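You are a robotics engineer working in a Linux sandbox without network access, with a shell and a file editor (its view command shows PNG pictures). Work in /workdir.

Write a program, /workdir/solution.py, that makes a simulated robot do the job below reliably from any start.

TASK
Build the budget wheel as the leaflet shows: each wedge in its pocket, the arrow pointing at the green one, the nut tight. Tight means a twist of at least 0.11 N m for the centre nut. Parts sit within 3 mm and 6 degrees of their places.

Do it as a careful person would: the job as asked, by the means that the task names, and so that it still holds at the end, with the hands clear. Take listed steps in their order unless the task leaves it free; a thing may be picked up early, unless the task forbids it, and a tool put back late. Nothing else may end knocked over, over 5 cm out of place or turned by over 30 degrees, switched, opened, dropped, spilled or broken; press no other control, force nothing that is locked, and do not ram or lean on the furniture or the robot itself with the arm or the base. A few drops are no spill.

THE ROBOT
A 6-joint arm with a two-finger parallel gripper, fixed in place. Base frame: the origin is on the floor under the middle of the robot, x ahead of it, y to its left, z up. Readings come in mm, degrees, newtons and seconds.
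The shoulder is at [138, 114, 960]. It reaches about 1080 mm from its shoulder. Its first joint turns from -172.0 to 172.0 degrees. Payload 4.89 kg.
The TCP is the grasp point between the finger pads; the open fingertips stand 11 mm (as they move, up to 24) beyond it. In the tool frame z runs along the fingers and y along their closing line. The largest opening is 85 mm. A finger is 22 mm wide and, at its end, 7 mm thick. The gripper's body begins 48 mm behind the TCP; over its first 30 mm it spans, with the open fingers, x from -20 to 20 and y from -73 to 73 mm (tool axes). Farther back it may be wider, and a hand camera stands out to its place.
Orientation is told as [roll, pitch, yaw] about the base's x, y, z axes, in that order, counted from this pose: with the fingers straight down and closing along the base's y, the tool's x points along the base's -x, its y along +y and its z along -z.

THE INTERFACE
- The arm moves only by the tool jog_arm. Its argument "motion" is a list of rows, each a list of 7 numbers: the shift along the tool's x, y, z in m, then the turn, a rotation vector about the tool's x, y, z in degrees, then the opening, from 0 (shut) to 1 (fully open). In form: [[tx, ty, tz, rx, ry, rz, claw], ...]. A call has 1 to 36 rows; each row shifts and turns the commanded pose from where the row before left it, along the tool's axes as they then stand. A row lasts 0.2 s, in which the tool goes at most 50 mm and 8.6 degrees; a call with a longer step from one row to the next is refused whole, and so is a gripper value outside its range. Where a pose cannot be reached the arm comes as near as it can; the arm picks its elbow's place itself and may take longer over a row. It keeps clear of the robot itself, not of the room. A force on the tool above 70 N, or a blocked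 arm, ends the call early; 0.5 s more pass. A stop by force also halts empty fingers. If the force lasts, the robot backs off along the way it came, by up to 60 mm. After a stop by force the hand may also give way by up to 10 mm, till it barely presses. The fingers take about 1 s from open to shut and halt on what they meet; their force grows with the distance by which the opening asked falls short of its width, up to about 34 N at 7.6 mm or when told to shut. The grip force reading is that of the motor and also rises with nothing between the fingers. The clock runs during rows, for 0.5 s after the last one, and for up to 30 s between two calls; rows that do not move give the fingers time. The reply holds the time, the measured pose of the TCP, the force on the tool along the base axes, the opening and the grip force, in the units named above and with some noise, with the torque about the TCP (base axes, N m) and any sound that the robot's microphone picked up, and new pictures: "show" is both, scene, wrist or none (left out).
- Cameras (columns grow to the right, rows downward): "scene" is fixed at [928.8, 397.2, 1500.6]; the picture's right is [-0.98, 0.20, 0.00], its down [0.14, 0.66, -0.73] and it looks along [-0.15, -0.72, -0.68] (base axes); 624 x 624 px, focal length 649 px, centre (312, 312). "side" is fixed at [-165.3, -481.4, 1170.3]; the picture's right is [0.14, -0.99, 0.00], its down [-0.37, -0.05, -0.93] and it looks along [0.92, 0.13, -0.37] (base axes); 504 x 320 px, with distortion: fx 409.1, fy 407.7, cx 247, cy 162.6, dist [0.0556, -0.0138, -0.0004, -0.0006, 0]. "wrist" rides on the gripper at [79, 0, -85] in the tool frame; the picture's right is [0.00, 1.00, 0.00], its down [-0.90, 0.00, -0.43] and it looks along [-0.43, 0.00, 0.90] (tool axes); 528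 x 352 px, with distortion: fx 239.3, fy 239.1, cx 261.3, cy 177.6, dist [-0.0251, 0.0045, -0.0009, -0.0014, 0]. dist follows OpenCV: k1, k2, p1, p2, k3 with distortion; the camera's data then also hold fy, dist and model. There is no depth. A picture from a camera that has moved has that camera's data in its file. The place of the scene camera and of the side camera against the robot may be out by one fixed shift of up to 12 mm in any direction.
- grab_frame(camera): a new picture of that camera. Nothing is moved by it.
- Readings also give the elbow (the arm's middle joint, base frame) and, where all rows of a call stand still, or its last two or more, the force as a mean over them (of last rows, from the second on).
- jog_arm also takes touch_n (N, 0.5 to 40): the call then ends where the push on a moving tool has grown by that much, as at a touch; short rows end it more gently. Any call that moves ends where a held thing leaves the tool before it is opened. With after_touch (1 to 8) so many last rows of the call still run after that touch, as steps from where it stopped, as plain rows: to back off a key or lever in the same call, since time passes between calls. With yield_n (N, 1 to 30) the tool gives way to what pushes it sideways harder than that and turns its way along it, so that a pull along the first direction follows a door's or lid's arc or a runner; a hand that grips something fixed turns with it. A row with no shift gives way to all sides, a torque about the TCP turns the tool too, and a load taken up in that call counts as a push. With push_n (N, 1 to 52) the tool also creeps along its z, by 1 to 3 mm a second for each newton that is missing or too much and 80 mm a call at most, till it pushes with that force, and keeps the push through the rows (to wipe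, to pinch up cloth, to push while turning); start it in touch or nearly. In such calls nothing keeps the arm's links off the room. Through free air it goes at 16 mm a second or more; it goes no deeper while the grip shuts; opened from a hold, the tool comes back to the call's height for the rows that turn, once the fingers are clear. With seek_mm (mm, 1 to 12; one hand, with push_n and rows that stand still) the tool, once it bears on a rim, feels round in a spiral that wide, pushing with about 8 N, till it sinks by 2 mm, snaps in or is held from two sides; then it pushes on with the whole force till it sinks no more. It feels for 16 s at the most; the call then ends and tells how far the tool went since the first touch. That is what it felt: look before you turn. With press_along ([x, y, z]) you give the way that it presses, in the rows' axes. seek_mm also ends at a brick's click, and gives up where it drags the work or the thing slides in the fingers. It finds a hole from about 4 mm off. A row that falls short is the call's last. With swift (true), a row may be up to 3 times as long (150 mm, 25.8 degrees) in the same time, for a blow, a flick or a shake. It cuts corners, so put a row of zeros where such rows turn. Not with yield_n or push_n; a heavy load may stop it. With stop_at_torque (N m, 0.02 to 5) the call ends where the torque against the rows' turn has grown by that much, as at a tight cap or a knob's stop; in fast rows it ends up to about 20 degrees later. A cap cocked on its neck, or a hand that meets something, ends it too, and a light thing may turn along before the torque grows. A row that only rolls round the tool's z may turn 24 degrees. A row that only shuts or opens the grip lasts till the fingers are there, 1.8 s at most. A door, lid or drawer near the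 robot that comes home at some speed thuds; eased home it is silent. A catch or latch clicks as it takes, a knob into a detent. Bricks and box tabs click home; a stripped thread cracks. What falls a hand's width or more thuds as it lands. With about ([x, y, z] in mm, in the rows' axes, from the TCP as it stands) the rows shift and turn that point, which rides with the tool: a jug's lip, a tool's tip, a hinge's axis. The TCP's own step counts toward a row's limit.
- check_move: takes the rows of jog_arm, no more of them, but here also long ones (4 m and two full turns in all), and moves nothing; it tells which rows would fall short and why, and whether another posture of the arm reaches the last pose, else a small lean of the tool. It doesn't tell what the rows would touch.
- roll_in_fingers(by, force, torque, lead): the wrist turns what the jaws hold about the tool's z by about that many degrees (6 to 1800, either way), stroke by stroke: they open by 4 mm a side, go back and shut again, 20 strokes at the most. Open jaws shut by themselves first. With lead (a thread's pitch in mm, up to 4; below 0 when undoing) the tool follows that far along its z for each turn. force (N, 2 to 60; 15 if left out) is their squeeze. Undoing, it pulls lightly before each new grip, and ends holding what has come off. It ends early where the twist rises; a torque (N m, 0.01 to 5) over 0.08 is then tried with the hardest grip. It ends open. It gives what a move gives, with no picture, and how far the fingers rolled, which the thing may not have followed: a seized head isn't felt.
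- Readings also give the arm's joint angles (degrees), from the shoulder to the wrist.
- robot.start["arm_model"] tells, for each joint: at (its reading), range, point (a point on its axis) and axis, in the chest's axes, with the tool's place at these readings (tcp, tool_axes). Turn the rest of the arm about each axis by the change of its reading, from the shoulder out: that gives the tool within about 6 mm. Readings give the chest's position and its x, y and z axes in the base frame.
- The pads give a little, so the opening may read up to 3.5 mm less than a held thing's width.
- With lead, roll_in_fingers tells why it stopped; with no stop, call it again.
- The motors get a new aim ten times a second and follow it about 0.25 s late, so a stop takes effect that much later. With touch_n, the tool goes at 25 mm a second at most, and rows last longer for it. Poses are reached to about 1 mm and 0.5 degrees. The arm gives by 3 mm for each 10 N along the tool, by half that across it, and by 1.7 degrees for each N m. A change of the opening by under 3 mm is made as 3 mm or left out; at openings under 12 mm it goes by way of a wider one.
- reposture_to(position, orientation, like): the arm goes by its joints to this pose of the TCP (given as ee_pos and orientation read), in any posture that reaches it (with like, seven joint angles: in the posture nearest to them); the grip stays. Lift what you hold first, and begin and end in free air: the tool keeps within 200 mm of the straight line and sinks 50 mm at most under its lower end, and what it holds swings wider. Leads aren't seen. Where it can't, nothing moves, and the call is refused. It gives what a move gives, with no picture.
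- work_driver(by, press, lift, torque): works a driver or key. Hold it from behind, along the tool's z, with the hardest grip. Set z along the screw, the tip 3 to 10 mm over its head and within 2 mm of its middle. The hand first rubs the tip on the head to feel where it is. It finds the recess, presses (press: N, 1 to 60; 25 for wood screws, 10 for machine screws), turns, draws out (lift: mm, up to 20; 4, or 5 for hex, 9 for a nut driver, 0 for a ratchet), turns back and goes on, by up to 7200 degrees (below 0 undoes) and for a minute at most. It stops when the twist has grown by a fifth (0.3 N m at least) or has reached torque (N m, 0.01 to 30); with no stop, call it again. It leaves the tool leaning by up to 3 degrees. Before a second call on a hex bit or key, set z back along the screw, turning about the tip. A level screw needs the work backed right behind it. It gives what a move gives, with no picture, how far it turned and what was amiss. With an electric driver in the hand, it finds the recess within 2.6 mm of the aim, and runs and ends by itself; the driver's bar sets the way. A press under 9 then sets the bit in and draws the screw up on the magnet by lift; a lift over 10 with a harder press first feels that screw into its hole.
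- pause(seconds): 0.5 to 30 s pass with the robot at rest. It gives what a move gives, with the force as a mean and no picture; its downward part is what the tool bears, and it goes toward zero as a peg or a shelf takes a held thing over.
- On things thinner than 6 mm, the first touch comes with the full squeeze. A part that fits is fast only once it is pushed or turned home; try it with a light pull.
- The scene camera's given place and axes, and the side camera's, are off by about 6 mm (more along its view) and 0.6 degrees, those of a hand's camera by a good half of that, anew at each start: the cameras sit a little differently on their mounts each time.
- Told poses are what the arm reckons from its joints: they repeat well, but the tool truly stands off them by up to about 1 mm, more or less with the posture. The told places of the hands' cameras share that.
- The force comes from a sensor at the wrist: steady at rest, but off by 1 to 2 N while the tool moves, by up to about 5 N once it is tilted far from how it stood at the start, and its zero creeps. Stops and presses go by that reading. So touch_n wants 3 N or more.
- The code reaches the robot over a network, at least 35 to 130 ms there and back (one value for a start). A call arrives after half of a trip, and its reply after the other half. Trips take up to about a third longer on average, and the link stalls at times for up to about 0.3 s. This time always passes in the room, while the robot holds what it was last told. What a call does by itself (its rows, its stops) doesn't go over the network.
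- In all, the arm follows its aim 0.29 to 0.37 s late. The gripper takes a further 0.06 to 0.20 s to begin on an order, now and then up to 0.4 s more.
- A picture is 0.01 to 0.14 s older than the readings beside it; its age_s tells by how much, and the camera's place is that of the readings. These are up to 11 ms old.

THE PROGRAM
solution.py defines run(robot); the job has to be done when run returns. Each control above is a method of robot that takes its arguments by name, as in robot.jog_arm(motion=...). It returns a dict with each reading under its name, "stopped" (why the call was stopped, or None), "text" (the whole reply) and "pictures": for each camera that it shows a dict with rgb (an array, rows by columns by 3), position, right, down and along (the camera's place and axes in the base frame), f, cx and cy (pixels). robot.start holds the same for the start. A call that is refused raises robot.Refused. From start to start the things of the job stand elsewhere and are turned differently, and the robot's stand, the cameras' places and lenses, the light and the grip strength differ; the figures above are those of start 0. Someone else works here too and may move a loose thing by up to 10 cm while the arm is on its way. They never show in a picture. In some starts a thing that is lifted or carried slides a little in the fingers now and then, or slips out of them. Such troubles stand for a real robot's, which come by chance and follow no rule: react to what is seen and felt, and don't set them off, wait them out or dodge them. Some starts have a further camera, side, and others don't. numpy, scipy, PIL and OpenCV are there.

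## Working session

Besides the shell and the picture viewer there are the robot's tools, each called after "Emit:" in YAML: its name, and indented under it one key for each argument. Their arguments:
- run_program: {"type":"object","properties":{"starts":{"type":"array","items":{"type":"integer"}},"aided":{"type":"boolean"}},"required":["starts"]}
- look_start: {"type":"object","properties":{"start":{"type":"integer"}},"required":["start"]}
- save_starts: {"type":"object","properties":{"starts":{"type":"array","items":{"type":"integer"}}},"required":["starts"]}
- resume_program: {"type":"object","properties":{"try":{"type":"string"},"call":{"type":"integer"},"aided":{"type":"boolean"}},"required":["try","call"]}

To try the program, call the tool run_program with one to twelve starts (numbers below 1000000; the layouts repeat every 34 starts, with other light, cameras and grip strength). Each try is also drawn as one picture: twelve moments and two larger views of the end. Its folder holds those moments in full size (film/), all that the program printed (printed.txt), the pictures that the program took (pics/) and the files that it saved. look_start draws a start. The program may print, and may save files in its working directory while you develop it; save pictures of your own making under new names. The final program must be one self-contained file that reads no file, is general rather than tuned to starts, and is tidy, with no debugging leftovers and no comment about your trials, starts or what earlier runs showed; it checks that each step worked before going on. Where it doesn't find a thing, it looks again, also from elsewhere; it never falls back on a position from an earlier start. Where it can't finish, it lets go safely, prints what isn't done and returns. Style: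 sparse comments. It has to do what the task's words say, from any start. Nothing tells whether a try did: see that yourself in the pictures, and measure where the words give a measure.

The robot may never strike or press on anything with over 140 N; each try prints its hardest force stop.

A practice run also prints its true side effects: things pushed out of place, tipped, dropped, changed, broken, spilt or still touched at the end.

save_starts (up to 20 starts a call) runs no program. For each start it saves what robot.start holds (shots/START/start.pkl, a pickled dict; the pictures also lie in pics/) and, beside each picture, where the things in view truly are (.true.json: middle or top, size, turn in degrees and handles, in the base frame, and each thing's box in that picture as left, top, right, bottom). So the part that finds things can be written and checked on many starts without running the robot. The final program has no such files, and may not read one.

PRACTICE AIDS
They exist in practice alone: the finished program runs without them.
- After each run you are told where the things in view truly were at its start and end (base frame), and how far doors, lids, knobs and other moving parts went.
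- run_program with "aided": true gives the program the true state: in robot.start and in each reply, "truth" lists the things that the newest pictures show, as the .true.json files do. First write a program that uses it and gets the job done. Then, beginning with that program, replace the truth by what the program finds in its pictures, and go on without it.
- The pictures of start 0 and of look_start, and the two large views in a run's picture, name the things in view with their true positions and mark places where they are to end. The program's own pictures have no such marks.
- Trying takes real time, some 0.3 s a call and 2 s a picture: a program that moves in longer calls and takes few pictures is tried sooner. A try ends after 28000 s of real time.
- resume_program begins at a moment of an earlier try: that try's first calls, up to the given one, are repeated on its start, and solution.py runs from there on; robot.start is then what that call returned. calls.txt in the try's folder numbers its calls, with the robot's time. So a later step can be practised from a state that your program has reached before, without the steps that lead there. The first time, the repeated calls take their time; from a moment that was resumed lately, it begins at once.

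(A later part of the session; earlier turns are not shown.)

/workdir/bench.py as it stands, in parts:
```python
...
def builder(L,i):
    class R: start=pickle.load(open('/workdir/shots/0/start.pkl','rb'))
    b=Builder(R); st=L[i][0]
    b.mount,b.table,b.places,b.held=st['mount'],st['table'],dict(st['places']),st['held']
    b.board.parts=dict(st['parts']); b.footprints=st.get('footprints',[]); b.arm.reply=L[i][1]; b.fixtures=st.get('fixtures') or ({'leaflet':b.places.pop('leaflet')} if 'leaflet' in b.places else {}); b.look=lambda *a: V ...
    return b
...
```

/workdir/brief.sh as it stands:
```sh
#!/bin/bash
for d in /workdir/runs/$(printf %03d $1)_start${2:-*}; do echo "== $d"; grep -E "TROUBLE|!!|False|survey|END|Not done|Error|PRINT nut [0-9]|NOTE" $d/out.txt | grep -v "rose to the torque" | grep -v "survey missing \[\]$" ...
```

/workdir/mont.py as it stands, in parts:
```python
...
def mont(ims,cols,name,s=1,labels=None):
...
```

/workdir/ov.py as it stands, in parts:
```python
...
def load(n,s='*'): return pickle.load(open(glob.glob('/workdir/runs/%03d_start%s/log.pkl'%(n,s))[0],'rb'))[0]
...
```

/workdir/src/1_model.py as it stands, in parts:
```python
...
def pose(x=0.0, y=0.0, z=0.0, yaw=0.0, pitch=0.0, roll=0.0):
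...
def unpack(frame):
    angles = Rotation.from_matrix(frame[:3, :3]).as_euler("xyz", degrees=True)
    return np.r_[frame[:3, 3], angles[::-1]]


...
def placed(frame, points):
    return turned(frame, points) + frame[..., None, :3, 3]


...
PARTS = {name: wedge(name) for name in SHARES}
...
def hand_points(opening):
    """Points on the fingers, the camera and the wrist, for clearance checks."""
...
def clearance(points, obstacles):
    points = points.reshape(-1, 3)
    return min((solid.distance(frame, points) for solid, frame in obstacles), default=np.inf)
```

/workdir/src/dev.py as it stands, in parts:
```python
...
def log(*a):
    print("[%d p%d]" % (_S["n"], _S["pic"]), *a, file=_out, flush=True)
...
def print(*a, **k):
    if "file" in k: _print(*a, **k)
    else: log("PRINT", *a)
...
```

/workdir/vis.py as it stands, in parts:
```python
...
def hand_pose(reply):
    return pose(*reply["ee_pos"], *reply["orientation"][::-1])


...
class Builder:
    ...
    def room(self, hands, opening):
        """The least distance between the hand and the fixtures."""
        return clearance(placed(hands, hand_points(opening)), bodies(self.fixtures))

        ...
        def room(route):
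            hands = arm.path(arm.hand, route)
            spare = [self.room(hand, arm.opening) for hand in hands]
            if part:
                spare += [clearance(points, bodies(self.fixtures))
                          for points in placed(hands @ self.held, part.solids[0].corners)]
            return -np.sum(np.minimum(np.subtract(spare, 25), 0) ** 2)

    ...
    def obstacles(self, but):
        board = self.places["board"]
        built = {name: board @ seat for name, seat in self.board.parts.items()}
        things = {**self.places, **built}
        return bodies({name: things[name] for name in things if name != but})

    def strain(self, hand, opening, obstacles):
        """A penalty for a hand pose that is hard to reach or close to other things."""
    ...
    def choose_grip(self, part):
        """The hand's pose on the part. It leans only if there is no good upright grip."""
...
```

Emit:
run_program:
  starts: [2,8,21,1,3,5,9,12]
  aided: true

```text
start 2: the program ran to its end; ended at 831 s after 346 calls; force stops 0; side effects: none; picture: runs/015_start2/film.png
truly, at the start (base frame, mm): round budget board middle [617.0, -349.0, 772.0], turned -51.0 degrees; blue wedge middle [508.0, -714.0, 757.0], turned 96.0 degrees; orange wedge middle [791.0, -202.0, 757.0], turned 49.0 degrees; purple wedge middle [390.0, -434.0, 757.0], turned 70.0 degrees; green wedge middle [417.0, -586.0, 757.0], turned 171.0 degrees; red wedge middle [750.0, -85.0, 757.0], turned 31.0 degrees; teal wedge middle [635.0, -620.0, 757.0], turned -91.0 degrees; yellow wedge middle [664.0, -143.0, 757.0], turned -67.0 degrees; pink wedge middle [302.0, -509.0, 757.0], turned -131.0 degrees; hub disc middle [950.0, -53.0, 745.0], turned -139.0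 degrees; pointer arrow middle [558.0, -544.0, 745.0], turned 171.0 degrees; centre nut middle [803.0, -453.0, 748.0], turned 101.0 degrees
truly, at the end (base frame, mm): round budget board middle [617.0, -349.0, 772.0], turned -51.0 degrees; blue wedge middle [574.0, -313.0, 775.0], turned 140.0 degrees; orange wedge middle [574.0, -385.0, 775.0], turned -141.0 degrees; purple wedge middle [613.0, -406.0, 775.0], turned -94.0 degrees; green wedge middle [653.0, -393.0, 775.0], turned -51.0 degrees; red wedge middle [673.0, -353.0, 775.0], turned -4.0 degrees; teal wedge middle [665.0, -320.0, 775.0], turned 32.0 degrees; yellow wedge middle [646.0, -300.0, 775.0], turned 59.0 degrees; pink wedge middle [627.0, -294.0, 775.0], turned 80.0 degrees; hub disc middle [618.0, -350.0, 777.0], turned -176.0 degrees; pointer arrow middle [626.0, -360.0, 787.0], turned -51.0 degrees; centre nut middle [617.0, -349.0, 800.0], turned 77.0 degrees; wheel leaflet middle [1000.0, -243.0, 873.0], turned -135.0 degrees
truly, parts that move: third window handle turns from 0 (shut) to 90 (open) degrees: 0 at the start, 0 to 0 on the way, 0 at the end

start 8: the program ran to its end; ended at 927 s after 408 calls; force stops 0; side effects: none; picture: runs/015_start8/film.png
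truly, at the start (base frame, mm): round budget board middle [528.0, -403.0, 772.0], turned -143.0 degrees; blue wedge middle [464.0, -728.0, 757.0], turned 153.0 degrees; orange wedge middle [647.0, -255.0, 757.0], turned 48.0 degrees; purple wedge middle [255.0, -448.0, 757.0], turned -70.0 degrees; green wedge middle [281.0, -621.0, 757.0], turned 49.0 degrees; red wedge middle [778.0, -35.0, 757.0], turned -61.0 degrees; teal wedge middle [434.0, -581.0, 757.0], turned -111.0 degrees; yellow wedge middle [569.0, -183.0, 757.0], turned -9.0 degrees; pink wedge middle [170.0, -532.0, 757.0], turned -147.0 degrees; hub disc middle [721.0, -134.0, 745.0], turned 93.0 degrees; pointer arrow middle [344.0, -502.0, 745.0], turned 114.0 degrees; centre nut middle [698.0, -492.0, 748.0], turned 12.0 degrees
truly, at the end (base frame, mm): round budget board middle [528.0, -403.0, 772.0], turned -143.0 degrees; blue wedge middle [566.0, -360.0, 775.0], turned 48.0 degrees; orange wedge middle [494.0, -358.0, 775.0], turned 128.0 degrees; purple wedge middle [472.0, -398.0, 775.0], turned 174.0 degrees; green wedge middle [484.0, -437.0, 775.0], turned -143.0 degrees; red wedge middle [522.0, -459.0, 775.0], turned -96.0 degrees; teal wedge middle [556.0, -452.0, 775.0], turned -60.0 degrees; yellow wedge middle [576.0, -433.0, 775.0], turned -33.0 degrees; pink wedge middle [584.0, -414.0, 775.0], turned -11.0 degrees; hub disc middle [528.0, -403.0, 777.0], turned 57.0 degrees; pointer arrow middle [517.0, -411.0, 787.0], turned -142.0 degrees; centre nut middle [528.0, -403.0, 800.0], turned -30.0 degrees; wheel leaflet middle [894.0, -278.0, 873.0], turned -135.0 degrees
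truly, parts that move: third window handle turns from 0 (shut) to 90 (open) degrees: 0 at the start, 0 to 0 on the way, 0 at the end

start 21: the program ran to its end; ended at 817 s after 344 calls; force stops 0; side effects: none; picture: runs/015_start21/film.png
truly, at the start (base frame, mm): round budget board middle [718.0, -310.0, 772.0], turned -137.0 degrees; blue wedge middle [635.0, -680.0, 757.0], turned -157.0 degrees; orange wedge middle [861.0, -178.0, 757.0], turned -134.0 degrees; purple wedge middle [499.0, -338.0, 757.0], turned -13.0 degrees; green wedge middle [518.0, -565.0, 757.0], turned 95.0 degrees; red wedge middle [1007.0, 51.0, 757.0], turned 179.0 degrees; teal wedge middle [667.0, -523.0, 757.0], turned -104.0 degrees; yellow wedge middle [830.0, -48.0, 757.0], turned -12.0 degrees; pink wedge middle [415.0, -461.0, 757.0], turned -141.0 degrees; hub disc middle [931.0, -101.0, 745.0], turned 178.0 degrees; pointer arrow middle [562.0, -447.0, 745.0], turned -129.0 degrees; centre nut middle [776.0, -558.0, 748.0], turned -11.0 degrees
truly, at the end (base frame, mm): round budget board middle [718.0, -310.0, 772.0], turned -137.0 degrees; blue wedge middle [751.0, -265.0, 775.0], turned 54.0 degrees; orange wedge middle [679.0, -269.0, 775.0], turned 134.0 degrees; purple wedge middle [662.0, -311.0, 775.0], turned 180.0 degrees; green wedge middle [677.0, -349.0, 775.0], turned -137.0 degrees; red wedge middle [718.0, -367.0, 775.0], turned -90.0 degrees; teal wedge middle [751.0, -356.0, 775.0], turned -54.0 degrees; yellow wedge middle [768.0, -336.0, 775.0], turned -27.0 degrees; pink wedge middle [774.0, -316.0, 775.0], turned -5.0 degrees; hub disc middle [718.0, -310.0, 777.0], turned 155.0 degrees; pointer arrow middle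 [708.0, -320.0, 787.0], turned -137.0 degrees; centre nut middle [718.0, -310.0, 800.0], turned -27.0 degrees; wheel leaflet middle [1091.0, -203.0, 873.0], turned -137.0 degrees

start 1: the program ran to its end; ended at 857 s after 392 calls; force stops 0; side effects: none; picture: runs/015_start1/film.png
truly, at the start (base frame, mm): round budget board middle [670.0, -334.0, 772.0], turned 39.0 degrees; blue wedge middle [603.0, -668.0, 757.0], turned -65.0 degrees; orange wedge middle [846.0, -172.0, 757.0], turned 47.0 degrees; purple wedge middle [434.0, -410.0, 757.0], turned -137.0 degrees; green wedge middle [456.0, -564.0, 757.0], turned -133.0 degrees; red wedge middle [776.0, -33.0, 757.0], turned 46.0 degrees; teal wedge middle [560.0, -498.0, 757.0], turned -133.0 degrees; yellow wedge middle [716.0, -120.0, 757.0], turned -69.0 degrees; pink wedge middle [373.0, -505.0, 757.0], turned -128.0 degrees; hub disc middle [907.0, -59.0, 745.0], turned -157.0 degrees; pointer arrow middle [522.0, -454.0, 745.0], turned 48.0 degrees; centre nut middle [689.0, -562.0, 748.0], turned -48.0 degrees
truly, at the end (base frame, mm): round budget board middle [670.0, -333.0, 772.0], turned 39.0 degrees; blue wedge middle [633.0, -376.0, 775.0], turned -131.0 degrees; orange wedge middle [705.0, -378.0, 775.0], turned -51.0 degrees; purple wedge middle [725.0, -338.0, 775.0], turned -5.0 degrees; green wedge middle [715.0, -299.0, 775.0], turned 39.0 degrees; red wedge middle [674.0, -277.0, 775.0], turned 85.0 degrees; teal wedge middle [641.0, -285.0, 775.0], turned 121.0 degrees; yellow wedge middle [622.0, -304.0, 775.0], turned 148.0 degrees; pink wedge middle [614.0, -323.0, 775.0], turned 170.0 degrees; hub disc middle [670.0, -334.0, 777.0],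 turned 173.0 degrees; pointer arrow middle [681.0, -325.0, 787.0], turned 38.0 degrees; centre nut middle [670.0, -333.0, 800.0], turned 146.0 degrees; wheel leaflet middle [1035.0, -207.0, 873.0], turned -135.0 degrees
truly, parts that move: third window handle turns from 0 (shut) to 90 (open) degrees: 0 at the start, 0 to 0 on the way, 0 at the end

start 3: the program ran to its end; ended at 701 s after 294 calls; force stops 0; side effects: none; picture: runs/015_start3/film.png
truly, at the start (base frame, mm): round budget board middle [648.0, -306.0, 772.0], turned -139.0 degrees; blue wedge middle [494.0, -653.0, 757.0], turned -156.0 degrees; orange wedge middle [782.0, -156.0, 757.0], turned 150.0 degrees; purple wedge middle [415.0, -309.0, 757.0], turned -140.0 degrees; green wedge middle [386.0, -464.0, 757.0], turned 126.0 degrees; red wedge middle [832.0, 16.0, 757.0], turned -133.0 degrees; teal wedge middle [525.0, -491.0, 757.0], turned 37.0 degrees; yellow wedge middle [694.0, -81.0, 757.0], turned 130.0 degrees; pink wedge middle [300.0, -404.0, 757.0], turned 132.0 degrees; hub disc middle [889.0, 98.0, 745.0], turned -44.0 degrees; pointer arrow middle [461.0, -379.0, 745.0], turned 53.0 degrees; centre nut middle [594.0, -532.0, 748.0], turned 6.0 degrees
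truly, at the end (base frame, mm): round budget board middle [647.0, -306.0, 772.0], turned -139.0 degrees; blue wedge middle [683.0, -262.0, 775.0], turned 51.0 degrees; orange wedge middle [611.0, -263.0, 775.0], turned 130.0 degrees; purple wedge middle [591.0, -302.0, 775.0], turned 177.0 degrees; green wedge middle [604.0, -342.0, 775.0], turned -140.0 degrees; red wedge middle [645.0, -361.0, 775.0], turned -93.0 degrees; teal wedge middle [679.0, -353.0, 775.0], turned -57.0 degrees; yellow wedge middle [696.0, -333.0, 775.0], turned -30.0 degrees; pink wedge middle [703.0, -314.0, 775.0], turned -8.0 degrees; hub disc middle [648.0, -306.0, 777.0], turned -84.0 degrees; pointer arrow middle [637.0, -315.0, 787.0], turned -139.0 degrees; centre nut middle [647.0, -306.0, 800.0], turned 4.0 degrees; wheel leaflet middle [1000.0, -172.0, 873.0], turned -135.0 degrees
truly, parts that move: third window handle turns from 0 (shut) to 90 (open) degrees: 0 at the start, 0 to 0 on the way, 0 at the end

start 5: the program ran to its end; ended at 755 s after 336 calls; force stops 1, the hardest at 80 N; side effects: none; picture: runs/015_start5/film.png
truly, at the start (base frame, mm): round budget board middle [586.0, -480.0, 772.0], turned 138.0 degrees; blue wedge middle [493.0, -689.0, 757.0], turned -45.0 degrees; orange wedge middle [676.0, -222.0, 757.0], turned 42.0 degrees; purple wedge middle [286.0, -511.0, 757.0], turned 34.0 degrees; green wedge middle [321.0, -668.0, 757.0], turned -35.0 degrees; red wedge middle [711.0, -102.0, 757.0], turned 32.0 degrees; teal wedge middle [461.0, -607.0, 757.0], turned -135.0 degrees; yellow wedge middle [562.0, -188.0, 757.0], turned 36.0 degrees; pink wedge middle [231.0, -608.0, 757.0], turned -36.0 degrees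; hub disc middle [796.0, -22.0, 745.0], turned -138.0 degrees; pointer arrow middle [394.0, -565.0, 745.0], turned -39.0 degrees; centre nut middle [687.0, -596.0, 748.0], turned -42.0 degrees
truly, at the end (base frame, mm): round budget board middle [586.0, -479.0, 772.0], turned 139.0 degrees; blue wedge middle [634.0, -508.0, 775.0], turned -31.0 degrees; orange wedge middle [624.0, -437.0, 775.0], turned 48.0 degrees; purple wedge middle [580.0, -423.0, 775.0], turned 95.0 degrees; green wedge middle [544.0, -442.0, 775.0], turned 138.0 degrees; red wedge middle [530.0, -485.0, 775.0], turned -175.0 degrees; teal wedge middle [543.0, -516.0, 775.0], turned -139.0 degrees; yellow wedge middle [565.0, -532.0, 775.0], turned -112.0 degrees; pink wedge middle [586.0, -536.0, 775.0], turned -90.0 degrees; hub disc middle [586.0, -480.0, 777.0], turned 178.0 degrees; pointer arrow middle [575.0, -470.0, 787.0], turned 138.0 degrees; centre nut middle [586.0, -479.0, 800.0], turned -21.0 degrees; wheel leaflet middle [920.0, -313.0, 873.0], turned -135.0 degrees

start 9: the program ran to its end; ended at 739 s after 313 calls; force stops 0; side effects: none; picture: runs/015_start9/film.png
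truly, at the start (base frame, mm): round budget board middle [573.0, -322.0, 772.0], turned 134.0 degrees; blue wedge middle [549.0, -617.0, 757.0], turned -151.0 degrees; orange wedge middle [741.0, -200.0, 757.0], turned 46.0 degrees; purple wedge middle [337.0, -414.0, 757.0], turned -171.0 degrees; green wedge middle [374.0, -552.0, 757.0], turned 138.0 degrees; red wedge middle [832.0, 12.0, 757.0], turned -34.0 degrees; teal wedge middle [605.0, -504.0, 757.0], turned -142.0 degrees; yellow wedge middle [689.0, -121.0, 757.0], turned -122.0 degrees; pink wedge middle [250.0, -471.0, 757.0], turned 171.0 degrees; hub disc middle [686.0, -7.0, 745.0], turned -156.0 degrees; pointer arrow middle [470.0, -489.0, 745.0], turned 151.0 degrees; centre nut middle [702.0, -419.0, 748.0], turned -127.0 degrees
truly, at the end (base frame, mm): round budget board middle [572.0, -322.0, 772.0], turned 134.0 degrees; blue wedge middle [619.0, -354.0, 775.0], turned -35.0 degrees; orange wedge middle [613.0, -283.0, 775.0], turned 44.0 degrees; purple wedge middle [572.0, -266.0, 775.0], turned 91.0 degrees; green wedge middle [533.0, -281.0, 775.0], turned 134.0 degrees; red wedge middle [516.0, -323.0, 775.0], turned -179.0 degrees; teal wedge middle [527.0, -356.0, 775.0], turned -143.0 degrees; yellow wedge middle [547.0, -373.0, 775.0], turned -116.0 degrees; pink wedge middle [567.0, -378.0, 775.0], turned -95.0 degrees; hub disc middle [573.0, -322.0, 777.0], turned 168.0 degrees; pointer arrow middle [563.0, -312.0, 787.0], turned 134.0 degrees; centre nut middle [572.0, -322.0, 800.0], turned -163.0 degrees; wheel leaflet middle [964.0, -207.0, 873.0], turned -135.0 degrees
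truly, parts that move: third window handle turns from 0 (shut) to 90 (open) degrees: 0 at the start, 0 to 0 on the way, 0 at the end

start 12: the program ran to its end; ended at 837 s after 341 calls; force stops 0; side effects: none; picture: runs/015_start12/film.png
truly, at the start (base frame, mm): round budget board middle [566.0, -353.0, 772.0], turned -135.0 degrees; blue wedge middle [446.0, -711.0, 757.0], turned -142.0 degrees; orange wedge middle [780.0, -133.0, 757.0], turned -9.0 degrees; purple wedge middle [342.0, -399.0, 757.0], turned -57.0 degrees; green wedge middle [350.0, -618.0, 757.0], turned -135.0 degrees; red wedge middle [709.0, -38.0, 757.0], turned 45.0 degrees; teal wedge middle [472.0, -563.0, 757.0], turned -55.0 degrees; yellow wedge middle [619.0, -171.0, 757.0], turned 79.0 degrees; pink wedge middle [266.0, -528.0, 757.0], turned -86.0 degrees; hub disc middle [891.0, -13.0, 745.0], turned -29.0 degrees; pointer arrow middle [436.0, -448.0, 745.0], turned -158.0 degrees; centre nut middle [567.0, -604.0, 748.0], turned -110.0 degrees
truly, at the end (base frame, mm): round budget board middle [566.0, -353.0, 772.0], turned -135.0 degrees; blue wedge middle [597.0, -307.0, 775.0], turned 56.0 degrees; orange wedge middle [526.0, -313.0, 775.0], turned 135.0 degrees; purple wedge middle [509.0, -355.0, 775.0], turned -178.0 degrees; green wedge middle [526.0, -393.0, 775.0], turned -135.0 degrees; red wedge middle [568.0, -410.0, 775.0], turned -89.0 degrees; teal wedge middle [600.0, -398.0, 775.0], turned -52.0 degrees; yellow wedge middle [617.0, -377.0, 775.0], turned -25.0 degrees; pink wedge middle [622.0, -357.0, 775.0], turned -4.0 degrees; hub disc middle [566.0, -354.0, 777.0], turned -68.0 degrees; pointer arrow middle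 [556.0, -364.0, 787.0], turned -134.0 degrees; centre nut middle [566.0, -353.0, 800.0], turned -123.0 degrees; wheel leaflet middle [929.0, -243.0, 873.0], turned -135.0 degrees
truly, parts that move: third window handle turns from 0 (shut) to 90 (open) degrees: 0 at the start, 0 to 0 on the way, 0 at the end
```

```bash
cd /workdir; ./brief.sh 15
```

```text
== /workdir/runs/015_start1
[171 p48] !! ['stopped in row 5: the held thing left the tool; the commanded pose is now the measured one']
[171 p48] TROUBLE ['pick:teal'] stopped in row 5: the held thing left the tool; the commanded pose is now the measured one
[322 p87] !! ['stopped in row 5: the held thing left the tool; the commanded pose is now the measured one']
[322 p87] TROUBLE ['set_down:nut'] stopped in row 5: the held thing left the tool; the commanded pose is now the measured one
[386 p96] PRINT nut 2311.0 [0.01, 0.0, -0.05, 0.06, 0.15, 0.15, 0.21, 0.21]
[392 p98] END 856.5
== /workdir/runs/015_start12
[66 p30] !! ['stopped in row 5: the held thing left the tool; the commanded pose is now the measured one']
[66 p30] TROUBLE ['pick:blue'] stopped in row 5: the held thing left the tool; the commanded pose is now the measured one
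[335 p100] PRINT nut 2131.0 [0.19, 0.31]
[341 p102] END 837.2
== /workdir/runs/015_start2
[340 p80] PRINT nut 2168.0 [0.21, 0.1, 0.16, 0.11, 0.12, 0.09, 0.04, 0.0, 0.21, 0.23]
[346 p82] END 830.8
== /workdir/runs/015_start21
[26 p12] survey missing [] arrow vs true [-127.7 -245.4 -0.2 8.7] tilt 0
[258 p73] measure_part arrow False [] [ 374.99 -365.69 739.79 -134.72 0. -0. ] vs true [ 68.5 -196.5 -0.2 -5.7] tilt 0
[338 p90] PRINT nut 2161.0 [0.01, -0.09, 0.1, 0.23, 0.25]
[344 p92] END 816.9
== /workdir/runs/015_start3
[288 p78] PRINT nut 2131.0 [0.14, 0.24, 0.3]
[294 p80] END 700.7
== /workdir/runs/015_start5
[269 p74] !! ['stopped in row 3: the force on the tool passed its limit at 80 N 
[269 p74] TROUBLE ['pick:nut', 'settle'] stopped in row 3: the force on the tool passed its limit at 80 N 
[330 p84] PRINT nut 2169.0 [0.08, 0.04, 0.05, -0.04, -0.01, 0.08, 0.14, 0.16, 0.25]
[336 p86] END 755.1
== /workdir/runs/015_start8
[402 p106] PRINT nut 2169.0 [0.15, 0.21, 0.18, 0.1, 0.09, 0.14, 0.07, 0.03, 0.05, 0.07, 0.07, 0.01, -0.03, 0.14, 0.17, 0.24]
[408 p108] END 926.9
== /workdir/runs/015_start9
[307 p84] PRINT nut 2169.0 [0.15, 0.14, 0.05, 0.11, 0.1, -0.04, 0.05, 0.06, 0.26, 0.18]
[313 p86] END 739.2
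```

```bash
cd /workdir && python3 -c "
from bench import *
L=load(15,5); ims=[]
for i in (73,74,75):
  r=L[i][1]; print(r['ee_pos'],r['orientation'],r['ft_force'],r['torque'],r['grip_width'],'board in hand',placed(inv(hand_pose(r))@L[i][0]['places']['board'],np.array([(0,0,64.)]))); ims.append(r['pictures']['wrist']['rgb'])
b=builder(L,74); p=PARTS['nut']; g=b.choose_grip(p); h=b.places['nut']@g
print(unpack(h),b.strain(h,44,b.obstacles('nut')),b.room(pose(z=[0,26,50,76])@h,60),clearance(placed(h,hand_points(44)),b.obstacles('nut')),unpack(inv(b.fixtures['wall'])@h))
S=pickle.load(open('runs/015_start5/log.pkl','rb'))[1]
for k in range(264,271): r=S[k]['reply']; print(k,r['ee_pos'],r['orientation'],r['ft_force'],r['torque'],r['joint angles'])
for s,n,ids in ((1,'teal',(48,49,50)),(1,'nut',(87,88,89)),(12,'blue',(30,31,32))):
  L=load(15,s); ims.append(L[ids[1]][1]['pictures']['wrist']['rgb'])
  for i in ids: print(s,L[i][1]['ee_pos'],L[i][1]['grip_width'],[(t['centre'],t['yaw'],t['tilt']) for t in L[i][1]['truth'] if n in t['name']])
mont(ims,3,'a',.9)
"; for d in runs/015*; do echo $d $(grep -c measure_held $d/out.txt); done; grep -h "measure_held True \[[0-9.]*," runs/015*/out.txt | tr -s ' ' | cut -c1-150 | head -30
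```

```text
[683.8, -592.0, 846.5] [-0.4, -23.9, -70.3] [-0.5, 0.1, 0.1] [-0.02, -0.01, 0.03] 60.4 board in hand [[-143.01  -55.02   16.66]]
[684.3, -589.4, 796.0] [0.3, -32.0, -72.6] [-0.2, 0.1, 0.5] [0.0, 0.04, 0.03] 44.6 board in hand [[-108.48  -61.23   77.71]]
[688.1, -587.9, 797.4] [-0.1, -32.1, -97.9] [1.7, -1.4, 0.5] [0.11, 0.19, -0.1] 44.6 board in hand [[ -74.27 -116.22   54.35]]
[ 684.2  -588.91  770.5   -72.24  -31.99    0.  ] 1.3556098056832753 21.176710923890255 5.041106338775444 [-107.56 -150.44   30.01  -26.83  -32.     -0.01]
264 [687.2, -586.6, 796.6] [-0.1, -32.1, -100.0] [-20.9, 29.4, 0.1] [-1.66, -0.98, 2.07] [-45.0, 58.6, 0.0, 64.4, 142.7, 115.8, 50.5]
265 [686.7, -586.0, 796.8] [-0.5, -31.3, -99.7] [-20.3, 33.5, 5.9] [-1.91, -1.33, 2.29] [-45.1, 58.6, 0.0, 64.0, 141.5, 115.4, 50.5]
266 [686.7, -586.0, 796.6] [-0.4, -31.5, -100.0] [-20.5, 35.6, 11.0] [-1.95, -1.66, 2.42] [-45.1, 58.7, 0.0, 64.0, 141.7, 115.5, 50.7]
267 [687.0, -586.7, 796.1] [0.2, -32.0, -100.2] [-19.4, 38.0, 12.7] [-2.02, -1.81, 2.63] [-45.1, 58.7, 0.0, 64.4, 142.8, 115.6, 50.5]
268 [686.7, -586.4, 796.5] [-0.3, -31.6, -99.9] [-21.5, 41.5, 13.8] [-2.19, -1.97, 2.83] [-45.1, 58.7, 0.0, 64.1, 142.0, 115.5, 50.4]
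269 [688.1, -587.9, 797.4] [-0.1, -32.1, -97.9] [1.7, -1.4, 0.5] [0.11, 0.19, -0.1] [-45.2, 58.3, 0.0, 65.2, 144.2, 115.1, 48.1]
270 [688.1, -587.9, 797.4] [-0.1, -32.1, -97.9] [1.7, -1.4, 0.5] [0.11, 0.19, -0.1] [-45.2, 58.3, 0.0, 65.2, 144.2, 115.1, 48.1]
1 [547.0, -513.4, 807.6] 28.4 [([560.0, -498.0, 757.0], -133.0, 0)]
1 [547.8, -512.8, 856.3] 0.0 [([568.0, -497.0, 757.0], -137.0, 0)]
1 [547.8, -512.6, 870.4] 0.0 [([568.0, -497.0, 757.0], -137.0, 0)]
1 [688.1, -562.2, 796.4] 44.0 [([689.0, -562.0, 748.0], -48.0, 0)]
1 [638.1, -537.0, 847.6] 0.0 [([654.0, -544.0, 748.0], -49.0, 0)]
1 [637.9, -536.5, 870.1] 0.0 [([654.0, -544.0, 748.0], -49.0, 0)]
12 [432.0, -722.4, 807.5] 28.3 [([446.0, -711.0, 757.0], -142.0, 0)]
12 [431.9, -722.8, 855.8] 0.0 [([446.0, -710.0, 757.0], -141.0, 0)]
12 [432.1, -722.7, 869.6] 0.0 [([446.0, -710.0, 757.0], -141.0, 0)]
runs/015_start1 28
runs/015_start12 22
runs/015_start2 22
runs/015_start21 22
runs/015_start3 22
runs/015_start5 22
runs/015_start8 22
runs/015_start9 22
[88 p29] measure_held True [0.85, 0.96] [ -0. -0.05 -43.53 -80.51 -0.3 1.58] vs true [ 0.4 0.8 0.1 -0.3] tilt 0
[189 p55] measure_held True [0.65, 0.95] [ 0.74 -0.07 -46.19 -80.68 -0.41 2.1 ] vs true [0.1 1. 0.2 0.3] tilt 1
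[301 p83] measure_held True [0.78, 0.7] [ -0.39 -0.09 -27.05 -179.68 0.04 -0. ] vs true [ 0.2 0.1 0.2 -0.1] tilt 0
[170 p61] measure_held True [0.66, 0.94] [ 0.37 0.48 -47.24 80.84 -0.44 -1.8 ] vs true [-0.1 -0.6 0.6 -0.2] tilt 1
[280 p92] measure_held True [0.79, 0.84] [ 1.18 0.1 -27.78 179.1 0.25 -0.01] vs true [-1. -0.4 -1. -1. ] tilt 0
[59 p21] measure_held True [0.7, 0.89] [ 0.59 0.34 -47.27 62.41 -0.75 -0.82] vs true [ 1.1 -0.8 -0.6 0.5] tilt 3
[266 p71] measure_held True [0.75, 0.42] [ 0.6 0.08 -26.83 0.16 0.27 -0.12] vs true [ 0.5 -0.7 -1.8 0.5] tilt 0
[268 p72] measure_held True [0.81, 0.39] [ 0.42 0.32 -26.88 0.19 0.4 -0.14] vs true [ 0.5 -0.3 -1.8 0.5] tilt 0
[279 p81] measure_held True [0.77, 0.81] [ 0.65 -0.08 -26.79 -0.1 -0.3 -0. ] vs true [ 0.2 -0.8 -1.7 0. ] tilt 0
[325 p97] measure_held True [0.82, 0.84] [ -0.66 -0.09 -27.12 178.67 -0. -0.48] vs true [ 1. 0.5 -0.6 -1.4] tilt 0
[328 p98] measure_held True [0.82, 0.81] [ 0.02 0.03 -26.99 179.16 -0.03 -0.42] vs true [ 0.6 -0.7 -0.8 -0.5] tilt 0
[142 p47] measure_held True [0.82, 0.95] [ 1.26 -0.17 -43.67 -64.33 -0.89 2.57] vs true [ 0.2 0.9 0.2 -0.2] tilt 2
```

View /workdir/v/a.png

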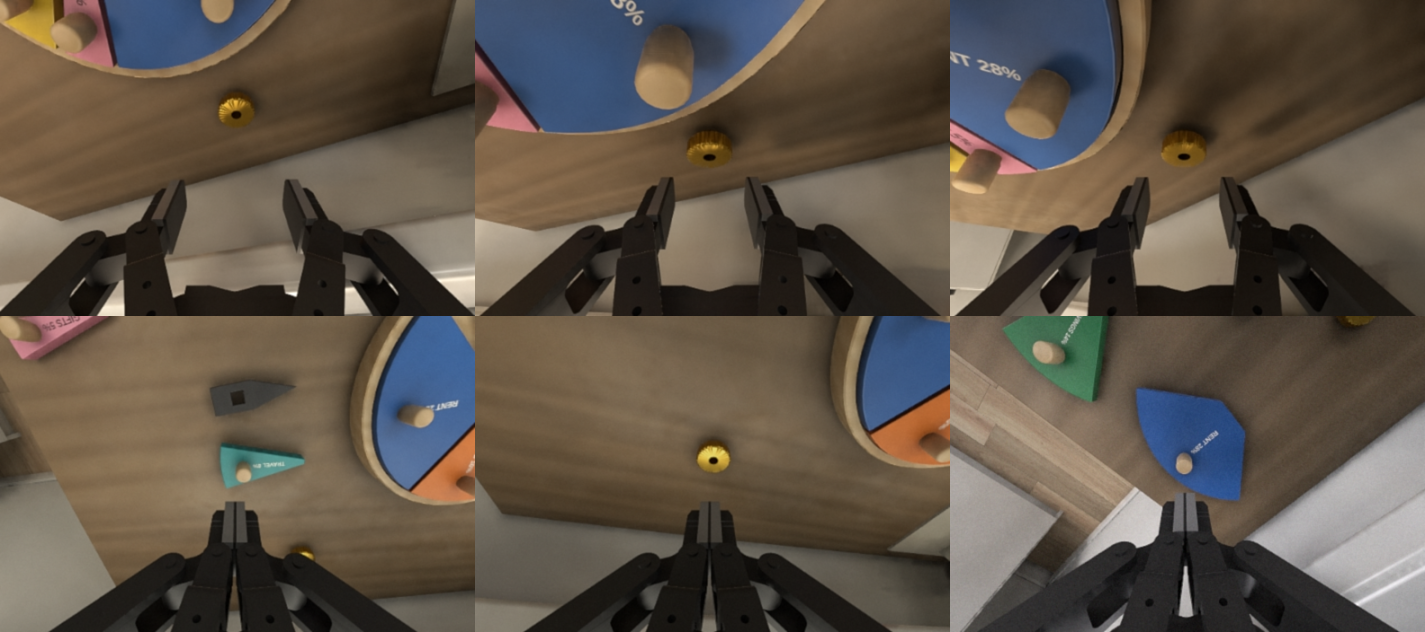

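```bash
cd /workdir && cat src/1_model.py
```

```text
"""Builds the budget wheel: eight wedges, then the hub disc, the arrow and the nut.

Lengths are in mm, angles in degrees, poses are 4x4 matrices. The hand frame sits at the
TCP with z towards the wrist, y along the closing line and the camera on its -x side.
"""
import cv2
import numpy as np
from numpy.linalg import inv, norm
from scipy.optimize import least_squares
from scipy.spatial import ConvexHull
from scipy.spatial.transform import Rotation

ORDER = ["blue", "orange", "purple", "green", "red", "teal", "yellow", "pink",
         "hub", "arrow", "nut"]

# Per cent of the wheel, anticlockwise. The board's x axis halves the green pocket.
SHARES = {"green": 14, "red": 12, "teal": 8, "yellow": 7, "pink": 5,
          "blue": 28, "orange": 16, "purple": 10}
DIVIDERS = 3.6 * (np.cumsum([0, *SHARES.values()]) - SHARES["green"] / 2)
POCKETS = dict(zip(SHARES, (DIVIDERS[:-1] + DIVIDERS[1:]) / 2))

# Ranges of hue, saturation and value, once the wood in a picture is scaled to WOOD.
WOOD = np.float32([0.5, 0.41, 0.315])
COLOURS = {
    "green": [(85, 152, 0.18, 1, 0.04, 9)],
    "red": [(-15, 14, 0.42, 1, 0.08, 9)],
    "teal": [(153, 198, 0.16, 1, 0.04, 9)],
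    "yellow": [(39, 62, 0.46, 1, 0.12, 9)],
    "pink": [(-40, 8, 0.15, 0.52, 0.12, 9)],
    "blue": [(200, 250, 0.2, 1, 0.04, 9)],
    "orange": [(14, 28, 0.55, 1, 0.15, 9)],
    "purple": [(252, 318, 0.16, 1, 0.05, 9)],
    "hub": [(-40, 320, 0, 0.22, 0.25, 9)],
    "arrow": [(-40, 320, 0, 0.22, 0, 0.6), (-40, 320, 0, 0.6, 0, 0.13)],
    "nut": [(35, 60, 0.54, 1, 0.05, 9), (30, 35, 0.66, 1, 0.05, 9), (40, 65, 0.25, 1, 0.6, 9)],
    "leaflet": [(-40, 320, 0, 0.23, 0.35, 9)],
}

DESK_HEIGHT = 740  # a usual desk; the true height is measured on the board
FLOOR, RIM, BOSS, SQUARE, STUD = 18, 25, 32, 51, 64  # heights on the board
KNOB_RADIUS = 75  # from the wheel's middle
CARRY = 76
SURVEY = [(0, -60, 10), (-22, -60, 10), (-14, 40, 0), (10, 30, 0), (24, -30, 10)]
NUDGES = [(0, 0), (0.7, 0), (-0.7, 0), (0.3, 0.7), (0.3, -0.7), (1.4, 0), (-1.4, 0)]
THREAD = 1.25  # per turn
TIGHT = 0.2  # N m


class Trouble(Exception):
    """A step did not work."""


# ---------------------------------------------------------------- geometry

def pose(x=0.0, y=0.0, z=0.0, yaw=0.0, pitch=0.0, roll=0.0):
    x, y, z, yaw, pitch, roll = np.broadcast_arrays(x, y, z, yaw, pitch, roll)
    out = np.zeros(x.shape + (4, 4))
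    angles = np.stack([roll, pitch, yaw], -1)
    out[..., :3, :3] = Rotation.from_euler("xyz", angles, degrees=True).as_matrix()
    out[..., 3] = np.stack([x, y, z, np.ones(x.shape)], -1)
    return out


def unpack(frame):
    angles = Rotation.from_matrix(frame[:3, :3]).as_euler("xyz", degrees=True)
    return np.r_[frame[:3, 3], angles[::-1]]


def turned(frame, vectors):
    return vectors @ np.swapaxes(frame[..., :3, :3], -1, -2)


def placed(frame, points):
    return turned(frame, points) + frame[..., None, :3, 3]


def at_height(frame, z):
    return pose(z=z - frame[2, 3]) @ frame


def wrap(angle):
    return (angle + 180) % 360 - 180


def tilt(frame):
    return np.degrees(np.arccos(np.clip(frame[2, 2], -1, 1)))


def gap(one, other):
    return norm(one[:2, 3] - other[:2, 3])


def grid(*axes):
    return [axis.ravel() for axis in np.meshgrid(*axes)]


def arc(radius, start=0.0, end=360.0, count=48):
    angles = np.radians(np.linspace(start, end, count + 1))
    return radius * np.c_[np.cos(angles), np.sin(angles)]


def box(x0, x1, y0, y1):
    return np.array([(x0, y0), (x1, y0), (x1, y1), (x0, y1), (x0, y0)], float)


def lifted(line, *heights):
    return np.vstack([np.c_[line, np.full(len(line), z)] for z in heights])


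def edge(line, z, step=3.0):
    """Even samples along a line: rows of a point and the normal to its right."""
    line = np.asarray(line, float)
    legs = np.diff(line, axis=0)
    ends = np.cumsum(norm(legs, axis=1))
    count = max(2, round(ends[-1] / step))
    along = (np.arange(count) + 0.5) * ends[-1] / count
    leg = np.searchsorted(ends, along)
    way = legs[leg] / norm(legs[leg], axis=1)[:, None]
    points = line[leg + 1] - way * (ends[leg] - along)[:, None]
    return np.c_[lifted(points, z), way[:, 1], -way[:, 0], np.zeros(count)]


def lone(samples, shading=1.0):
    return np.c_[samples, np.tile([shading, np.inf], (len(samples), 1))]


class Solid:
    """A convex body."""

    def __init__(self, corners):
        hull = ConvexHull(corners)
        self.corners = hull.points[hull.vertices]
        self.planes = np.unique(hull.equations.round(5), axis=0)

    def heights(self, frame, points):
        return placed(inv(frame), points) @ self.planes[:, :3].T + self.planes[:, 3]

    def distance(self, frame, points):
        return self.heights(frame, points).max(-1).min()

    def hides(self, frame, points, eye, margin=0.8):
        near = self.heights(frame, points) - margin
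        far = self.heights(frame, eye[None]) - margin
        cut = near / (near - far + 1e-12)
        enter = np.where(near >= far, cut, 0).max(1).clip(0)
        return enter < np.where(near < far, cut, 1).min(1).clip(max=1)


def beam(profile, *ends):
    return Solid([(x, y, z) for y in ends for x, z in profile])


class Part:
    """A flat part. Its frame lies on its underside, beneath the knob or the hole."""

    def __init__(self, name, outline, thickness, width, tips, seat, entry, hole=None):
        self.name, self.thickness, self.seat = name, thickness, seat
        self.width = width  # between the fingers
        self.tips = tips  # height of the fingertips in the grip
        self.entry = entry  # height on the board where its close fit begins
        self.round = name in ("hub", "nut")
        self.least = 0.4 if name in ("arrow", "nut") else 0.6  # share of its edges that shows
        self.outline = edge(outline, thickness, 2.5)
        self.middle = self.outline[:, :3].mean(0)
        self.area = cv2.contourArea(np.float32(outline))
        self.solids = [Solid(lifted(outline, 0, thickness))]
        if hole is None:
            self.solids.append(Solid(lifted(arc(7, count=12), thickness, 34)))
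            self.details = edge(arc(6.7), 32.9)
        else:
            self.details = edge(hole[::-1], thickness, 1.7)

    def grips(self, pitch):
        """The hand's poses on the part, leaning by this much about the closing line."""
        yaws = np.arange(0, 360, 10) if self.round or pitch else np.arange(-110, 111, 10)
        if self.name == "arrow":
            yaws = [0, 180]
        z = self.tips + 5 * np.sin(np.radians(abs(pitch)))
        return pose(0, 0, z, yaws, pitch) @ pose(-6 * np.sign(pitch), 0, fingertips(self.width))

    def edges(self, view, frame):
        """Edge samples: point, normal, how much mere shading counts, pixels to the next edge."""
        base = self.outline - [0, 0, self.thickness, 0, 0, 0]
        pixels, normals = view.project_edges(frame, self.outline)
        side = ((view.project(placed(frame, base[:, :3])) - pixels) * normals).sum(1)
        shown, shading = side > 0.3, 0.15 if self.name in SHARES else 1.0
        samples = np.vstack([
            np.c_[self.outline, np.where(side > 3, 1, shading), np.where(shown, side, np.inf)],
            np.c_[base, np.full(len(base), shading), -side][shown]])
        for knob in self.solids[1:]:
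            samples = samples[~knob.hides(frame, placed(frame, samples[:, :3]), view.eye)]
        return np.vstack([samples, lone(self.details, shading)])

    def votes(self, view, frames, margin):
        """For each pose and outline sample: 1 if the colour ends there, NaN if hidden."""
        samples = self.outline[::max(1, len(self.outline) // 32)]
        top, normals = placed(frames, samples[:, :3]), turned(frames, samples[:, 3:])
        facing = ((view.eye - top) * normals).sum(-1) > 0
        rim = top - facing[..., None] * self.thickness * frames[:, None, :3, 2]
        return (view.sample(self.name, top - margin * normals)
                - view.sample(self.name, rim + margin * normals))


def wedge(name):
    half, inset, inner, outer = 1.8 * SHARES[name], 1.8, 16.2, 96.0
    end = half - np.degrees(np.arcsin(inset / outer))
    nose = (inner * np.sin(np.radians(half)) - inset) / np.cos(np.radians(half))
    outline = np.vstack([(inner, -nose), arc(outer, -end, end, 24), (inner, nose), (inner, -nose)])
    seat = pose(yaw=POCKETS[name]) @ pose(KNOB_RADIUS + 0.2, 0, FLOOR)
    return Part(name, outline - (KNOB_RADIUS, 0), 13.6, 14, 16, seat, BOSS)


ARROW = np.array([(-22, -12), (12, -12), (50, 0), (12, 12), (-22, 12), (-22, -12)], float)
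PARTS = {name: wedge(name) for name in SHARES}
PARTS["hub"] = Part("hub", arc(28), 10, 56, 2, pose(z=BOSS), SQUARE, arc(7.4))
PARTS["arrow"] = Part("arrow", ARROW, 10, 24, 2, pose(z=BOSS + 10), SQUARE,
                      box(-5.5, 5.5, -5.5, 5.5))
PARTS["nut"] = Part("nut", arc(14.5), 16, 30, 4, pose(z=BOSS + 20), STUD, arc(4.2))


class Board:
    """The round board with the parts that are on it so far."""

    solids = [Solid(lifted(arc(105), 0, RIM)),
              Solid(lifted(arc(15.5, count=16), FLOOR, BOSS - 1)),
              Solid(lifted(box(-5, 5, -5, 5), BOSS, STUD))]

    def __init__(self):
        self.parts = {}
        lines = [edge(arc(104.85, count=180), RIM, 6), edge(arc(97, count=180), RIM, 8),
                 edge(arc(15.5), BOSS)]
        for start, end in zip(DIVIDERS, DIVIDERS[1:]):
            inner, outer = (arc(radius, start + 3, end - 3) for radius in (81.05, 90.65))
            lines += [edge(band, FLOOR + 0.2, 6) for band in (inner, outer)]
            lines += [edge([inner[i], outer[i]], FLOOR + 0.2) for i in (0, -1)]
            for side in (-1.05, 1.05):
                wall = placed(pose(yaw=start), np.array([(25, side, 0), (78, side, 0)]))
                lines.append(edge(wall[:, :2], 23.6, 6))
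        self.lines = np.vstack(lines)

    def edges(self, view, frame):
        eye = placed(inv(frame), view.eye[None])[0]
        covers = [(solid, pose()) for solid in self.solids[1:]] + bodies(self.parts)
        groups = [(lone(self.lines), [])]
        for name, seat in self.parts.items():
            lines = PARTS[name].edges(view, frame @ seat)
            lines = np.c_[placed(seat, lines[:, :3]), turned(seat, lines[:, 3:6]), lines[:, 6:]]
            groups.append((lines[lines[:, 2] > RIM][::3], PARTS[name].solids))
        seen = []
        for samples, own in groups:
            for solid, place in covers:
                if solid not in own:
                    samples = samples[~solid.hides(place, samples[:, :3], eye)]
            seen.append(samples)
        return np.vstack(seen)

    def votes(self, view, frames, margin):
        """For each pose: whether the colours run round the wheel as they should."""
        votes = []
        for name, start, end in zip(SHARES, DIVIDERS, DIVIDERS[1:]):
            z = FLOOR + PARTS[name].thickness * (name in self.parts)
            band, rim = (placed(frames, lifted(arc(radius, start + 6, end - 6, 3), z))
                         for radius in (86, 99 + margin))
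            votes.append(view.sample(name, band) - np.nan_to_num(view.sample(name, rim)))
        return np.concatenate(votes, -1)


class Leaflet:
    """The leaning leaflets, from the bottom corner at the free end of their row."""

    solids = [beam([(0, 0), (135, 268), (200, 0)], 0, 900)]

    @staticmethod
    def edges(view, frame):
        side = placed(pose(pitch=-62), edge([(0, 0), (120, 0)], 0, 8).reshape(-1, 3))
        return lone(np.vstack([edge([(0, 400), (0, 0)], 0, 8), side.reshape(-1, 6)]))

    @staticmethod
    def votes(view, frames, margin):
        front = np.linspace((0, 8, 0), (0, 300, 0), 18)
        side = np.linspace((4, 0, 7), (60, 0, 113), 12)
        inwards = margin * np.repeat([(0.47, 0, 0.88), (0, 1, 0)], (18, 12), axis=0)
        points = np.vstack([front, side])
        beyond = placed(frames, np.linspace((6, -20, 0), (6, -120, 0), len(points)))
        return (view.sample("leaflet", placed(frames, points + inwards))
                - view.sample("leaflet", placed(frames, points - 2 * inwards))
                - np.nan_to_num(view.sample("leaflet", beyond)))


class Wall:
    """The wall and the window sill that juts out of it, from the table's back edge."""

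    solids = [beam(box(0, 200, 0, 900), -900, 900), beam(box(-52, 200, 100, 145), -900, 900)]

    @staticmethod
    def edges(view, frame):
        return lone(edge([(0, -480), (0, -20)], 0, 8))


def bodies(places):
    """The solids of the named things, each with its pose."""
    things = {**PARTS, "board": Board, "leaflet": Leaflet, "wall": Wall}
    return [(solid, frame) for name, frame in places.items() for solid in things[name].solids]


def fingertips(opening):
    """How far the fingertips stand beyond the TCP."""
    return np.sqrt(57.15 ** 2 - (opening / 2 - 4.93) ** 2) - 32.05


def finger_blocks(opening):
    """Corners of the pads, fingers, links and palm in the hand frame."""
    y, z = opening / 2, -fingertips(opening)
    profiles = [
        (11, [(y, z), (y + 7.5, z), (y + 7.5, z + 38), (y, z + 38)]),
        (13, [(y + 7, z + 18), (y + 11, z + 19), (y + 18, z + 45), (y + 7, z + 45)]),
        (19.5, [(y + 5, z + 43), (y + 20, z + 44), (y + 36, z + 52), (63, 78), (5, 78)]),
        (26, [(0, 60), (30, 60), (40, 75), (0, 75)])]
    return [np.array([(x, side * a, b) for x in (-half, half) for a, b in profile])
            for half, profile in profiles for side in (-1, 1)]


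def hand_points(opening):
    """Points on the fingers, the camera and the wrist, for clearance checks."""
    points = [np.linspace(*np.split(block, 2), 5).reshape(-1, 3)
              for block in finger_blocks(opening)]
    camera = np.transpose(grid(np.linspace(-106, -50, 5), np.linspace(-21, 21, 4)))
    points += [lifted(camera, 74, 120), lifted(box(30, 64, -20, 20), 90, 140),
               lifted(arc(46, count=12), 85, 120, 160, 200, 240)]
    return np.vstack(points)


def clearance(points, obstacles):
    points = points.reshape(-1, 3)
    return min((solid.distance(frame, points) for solid, frame in obstacles), default=np.inf)
```

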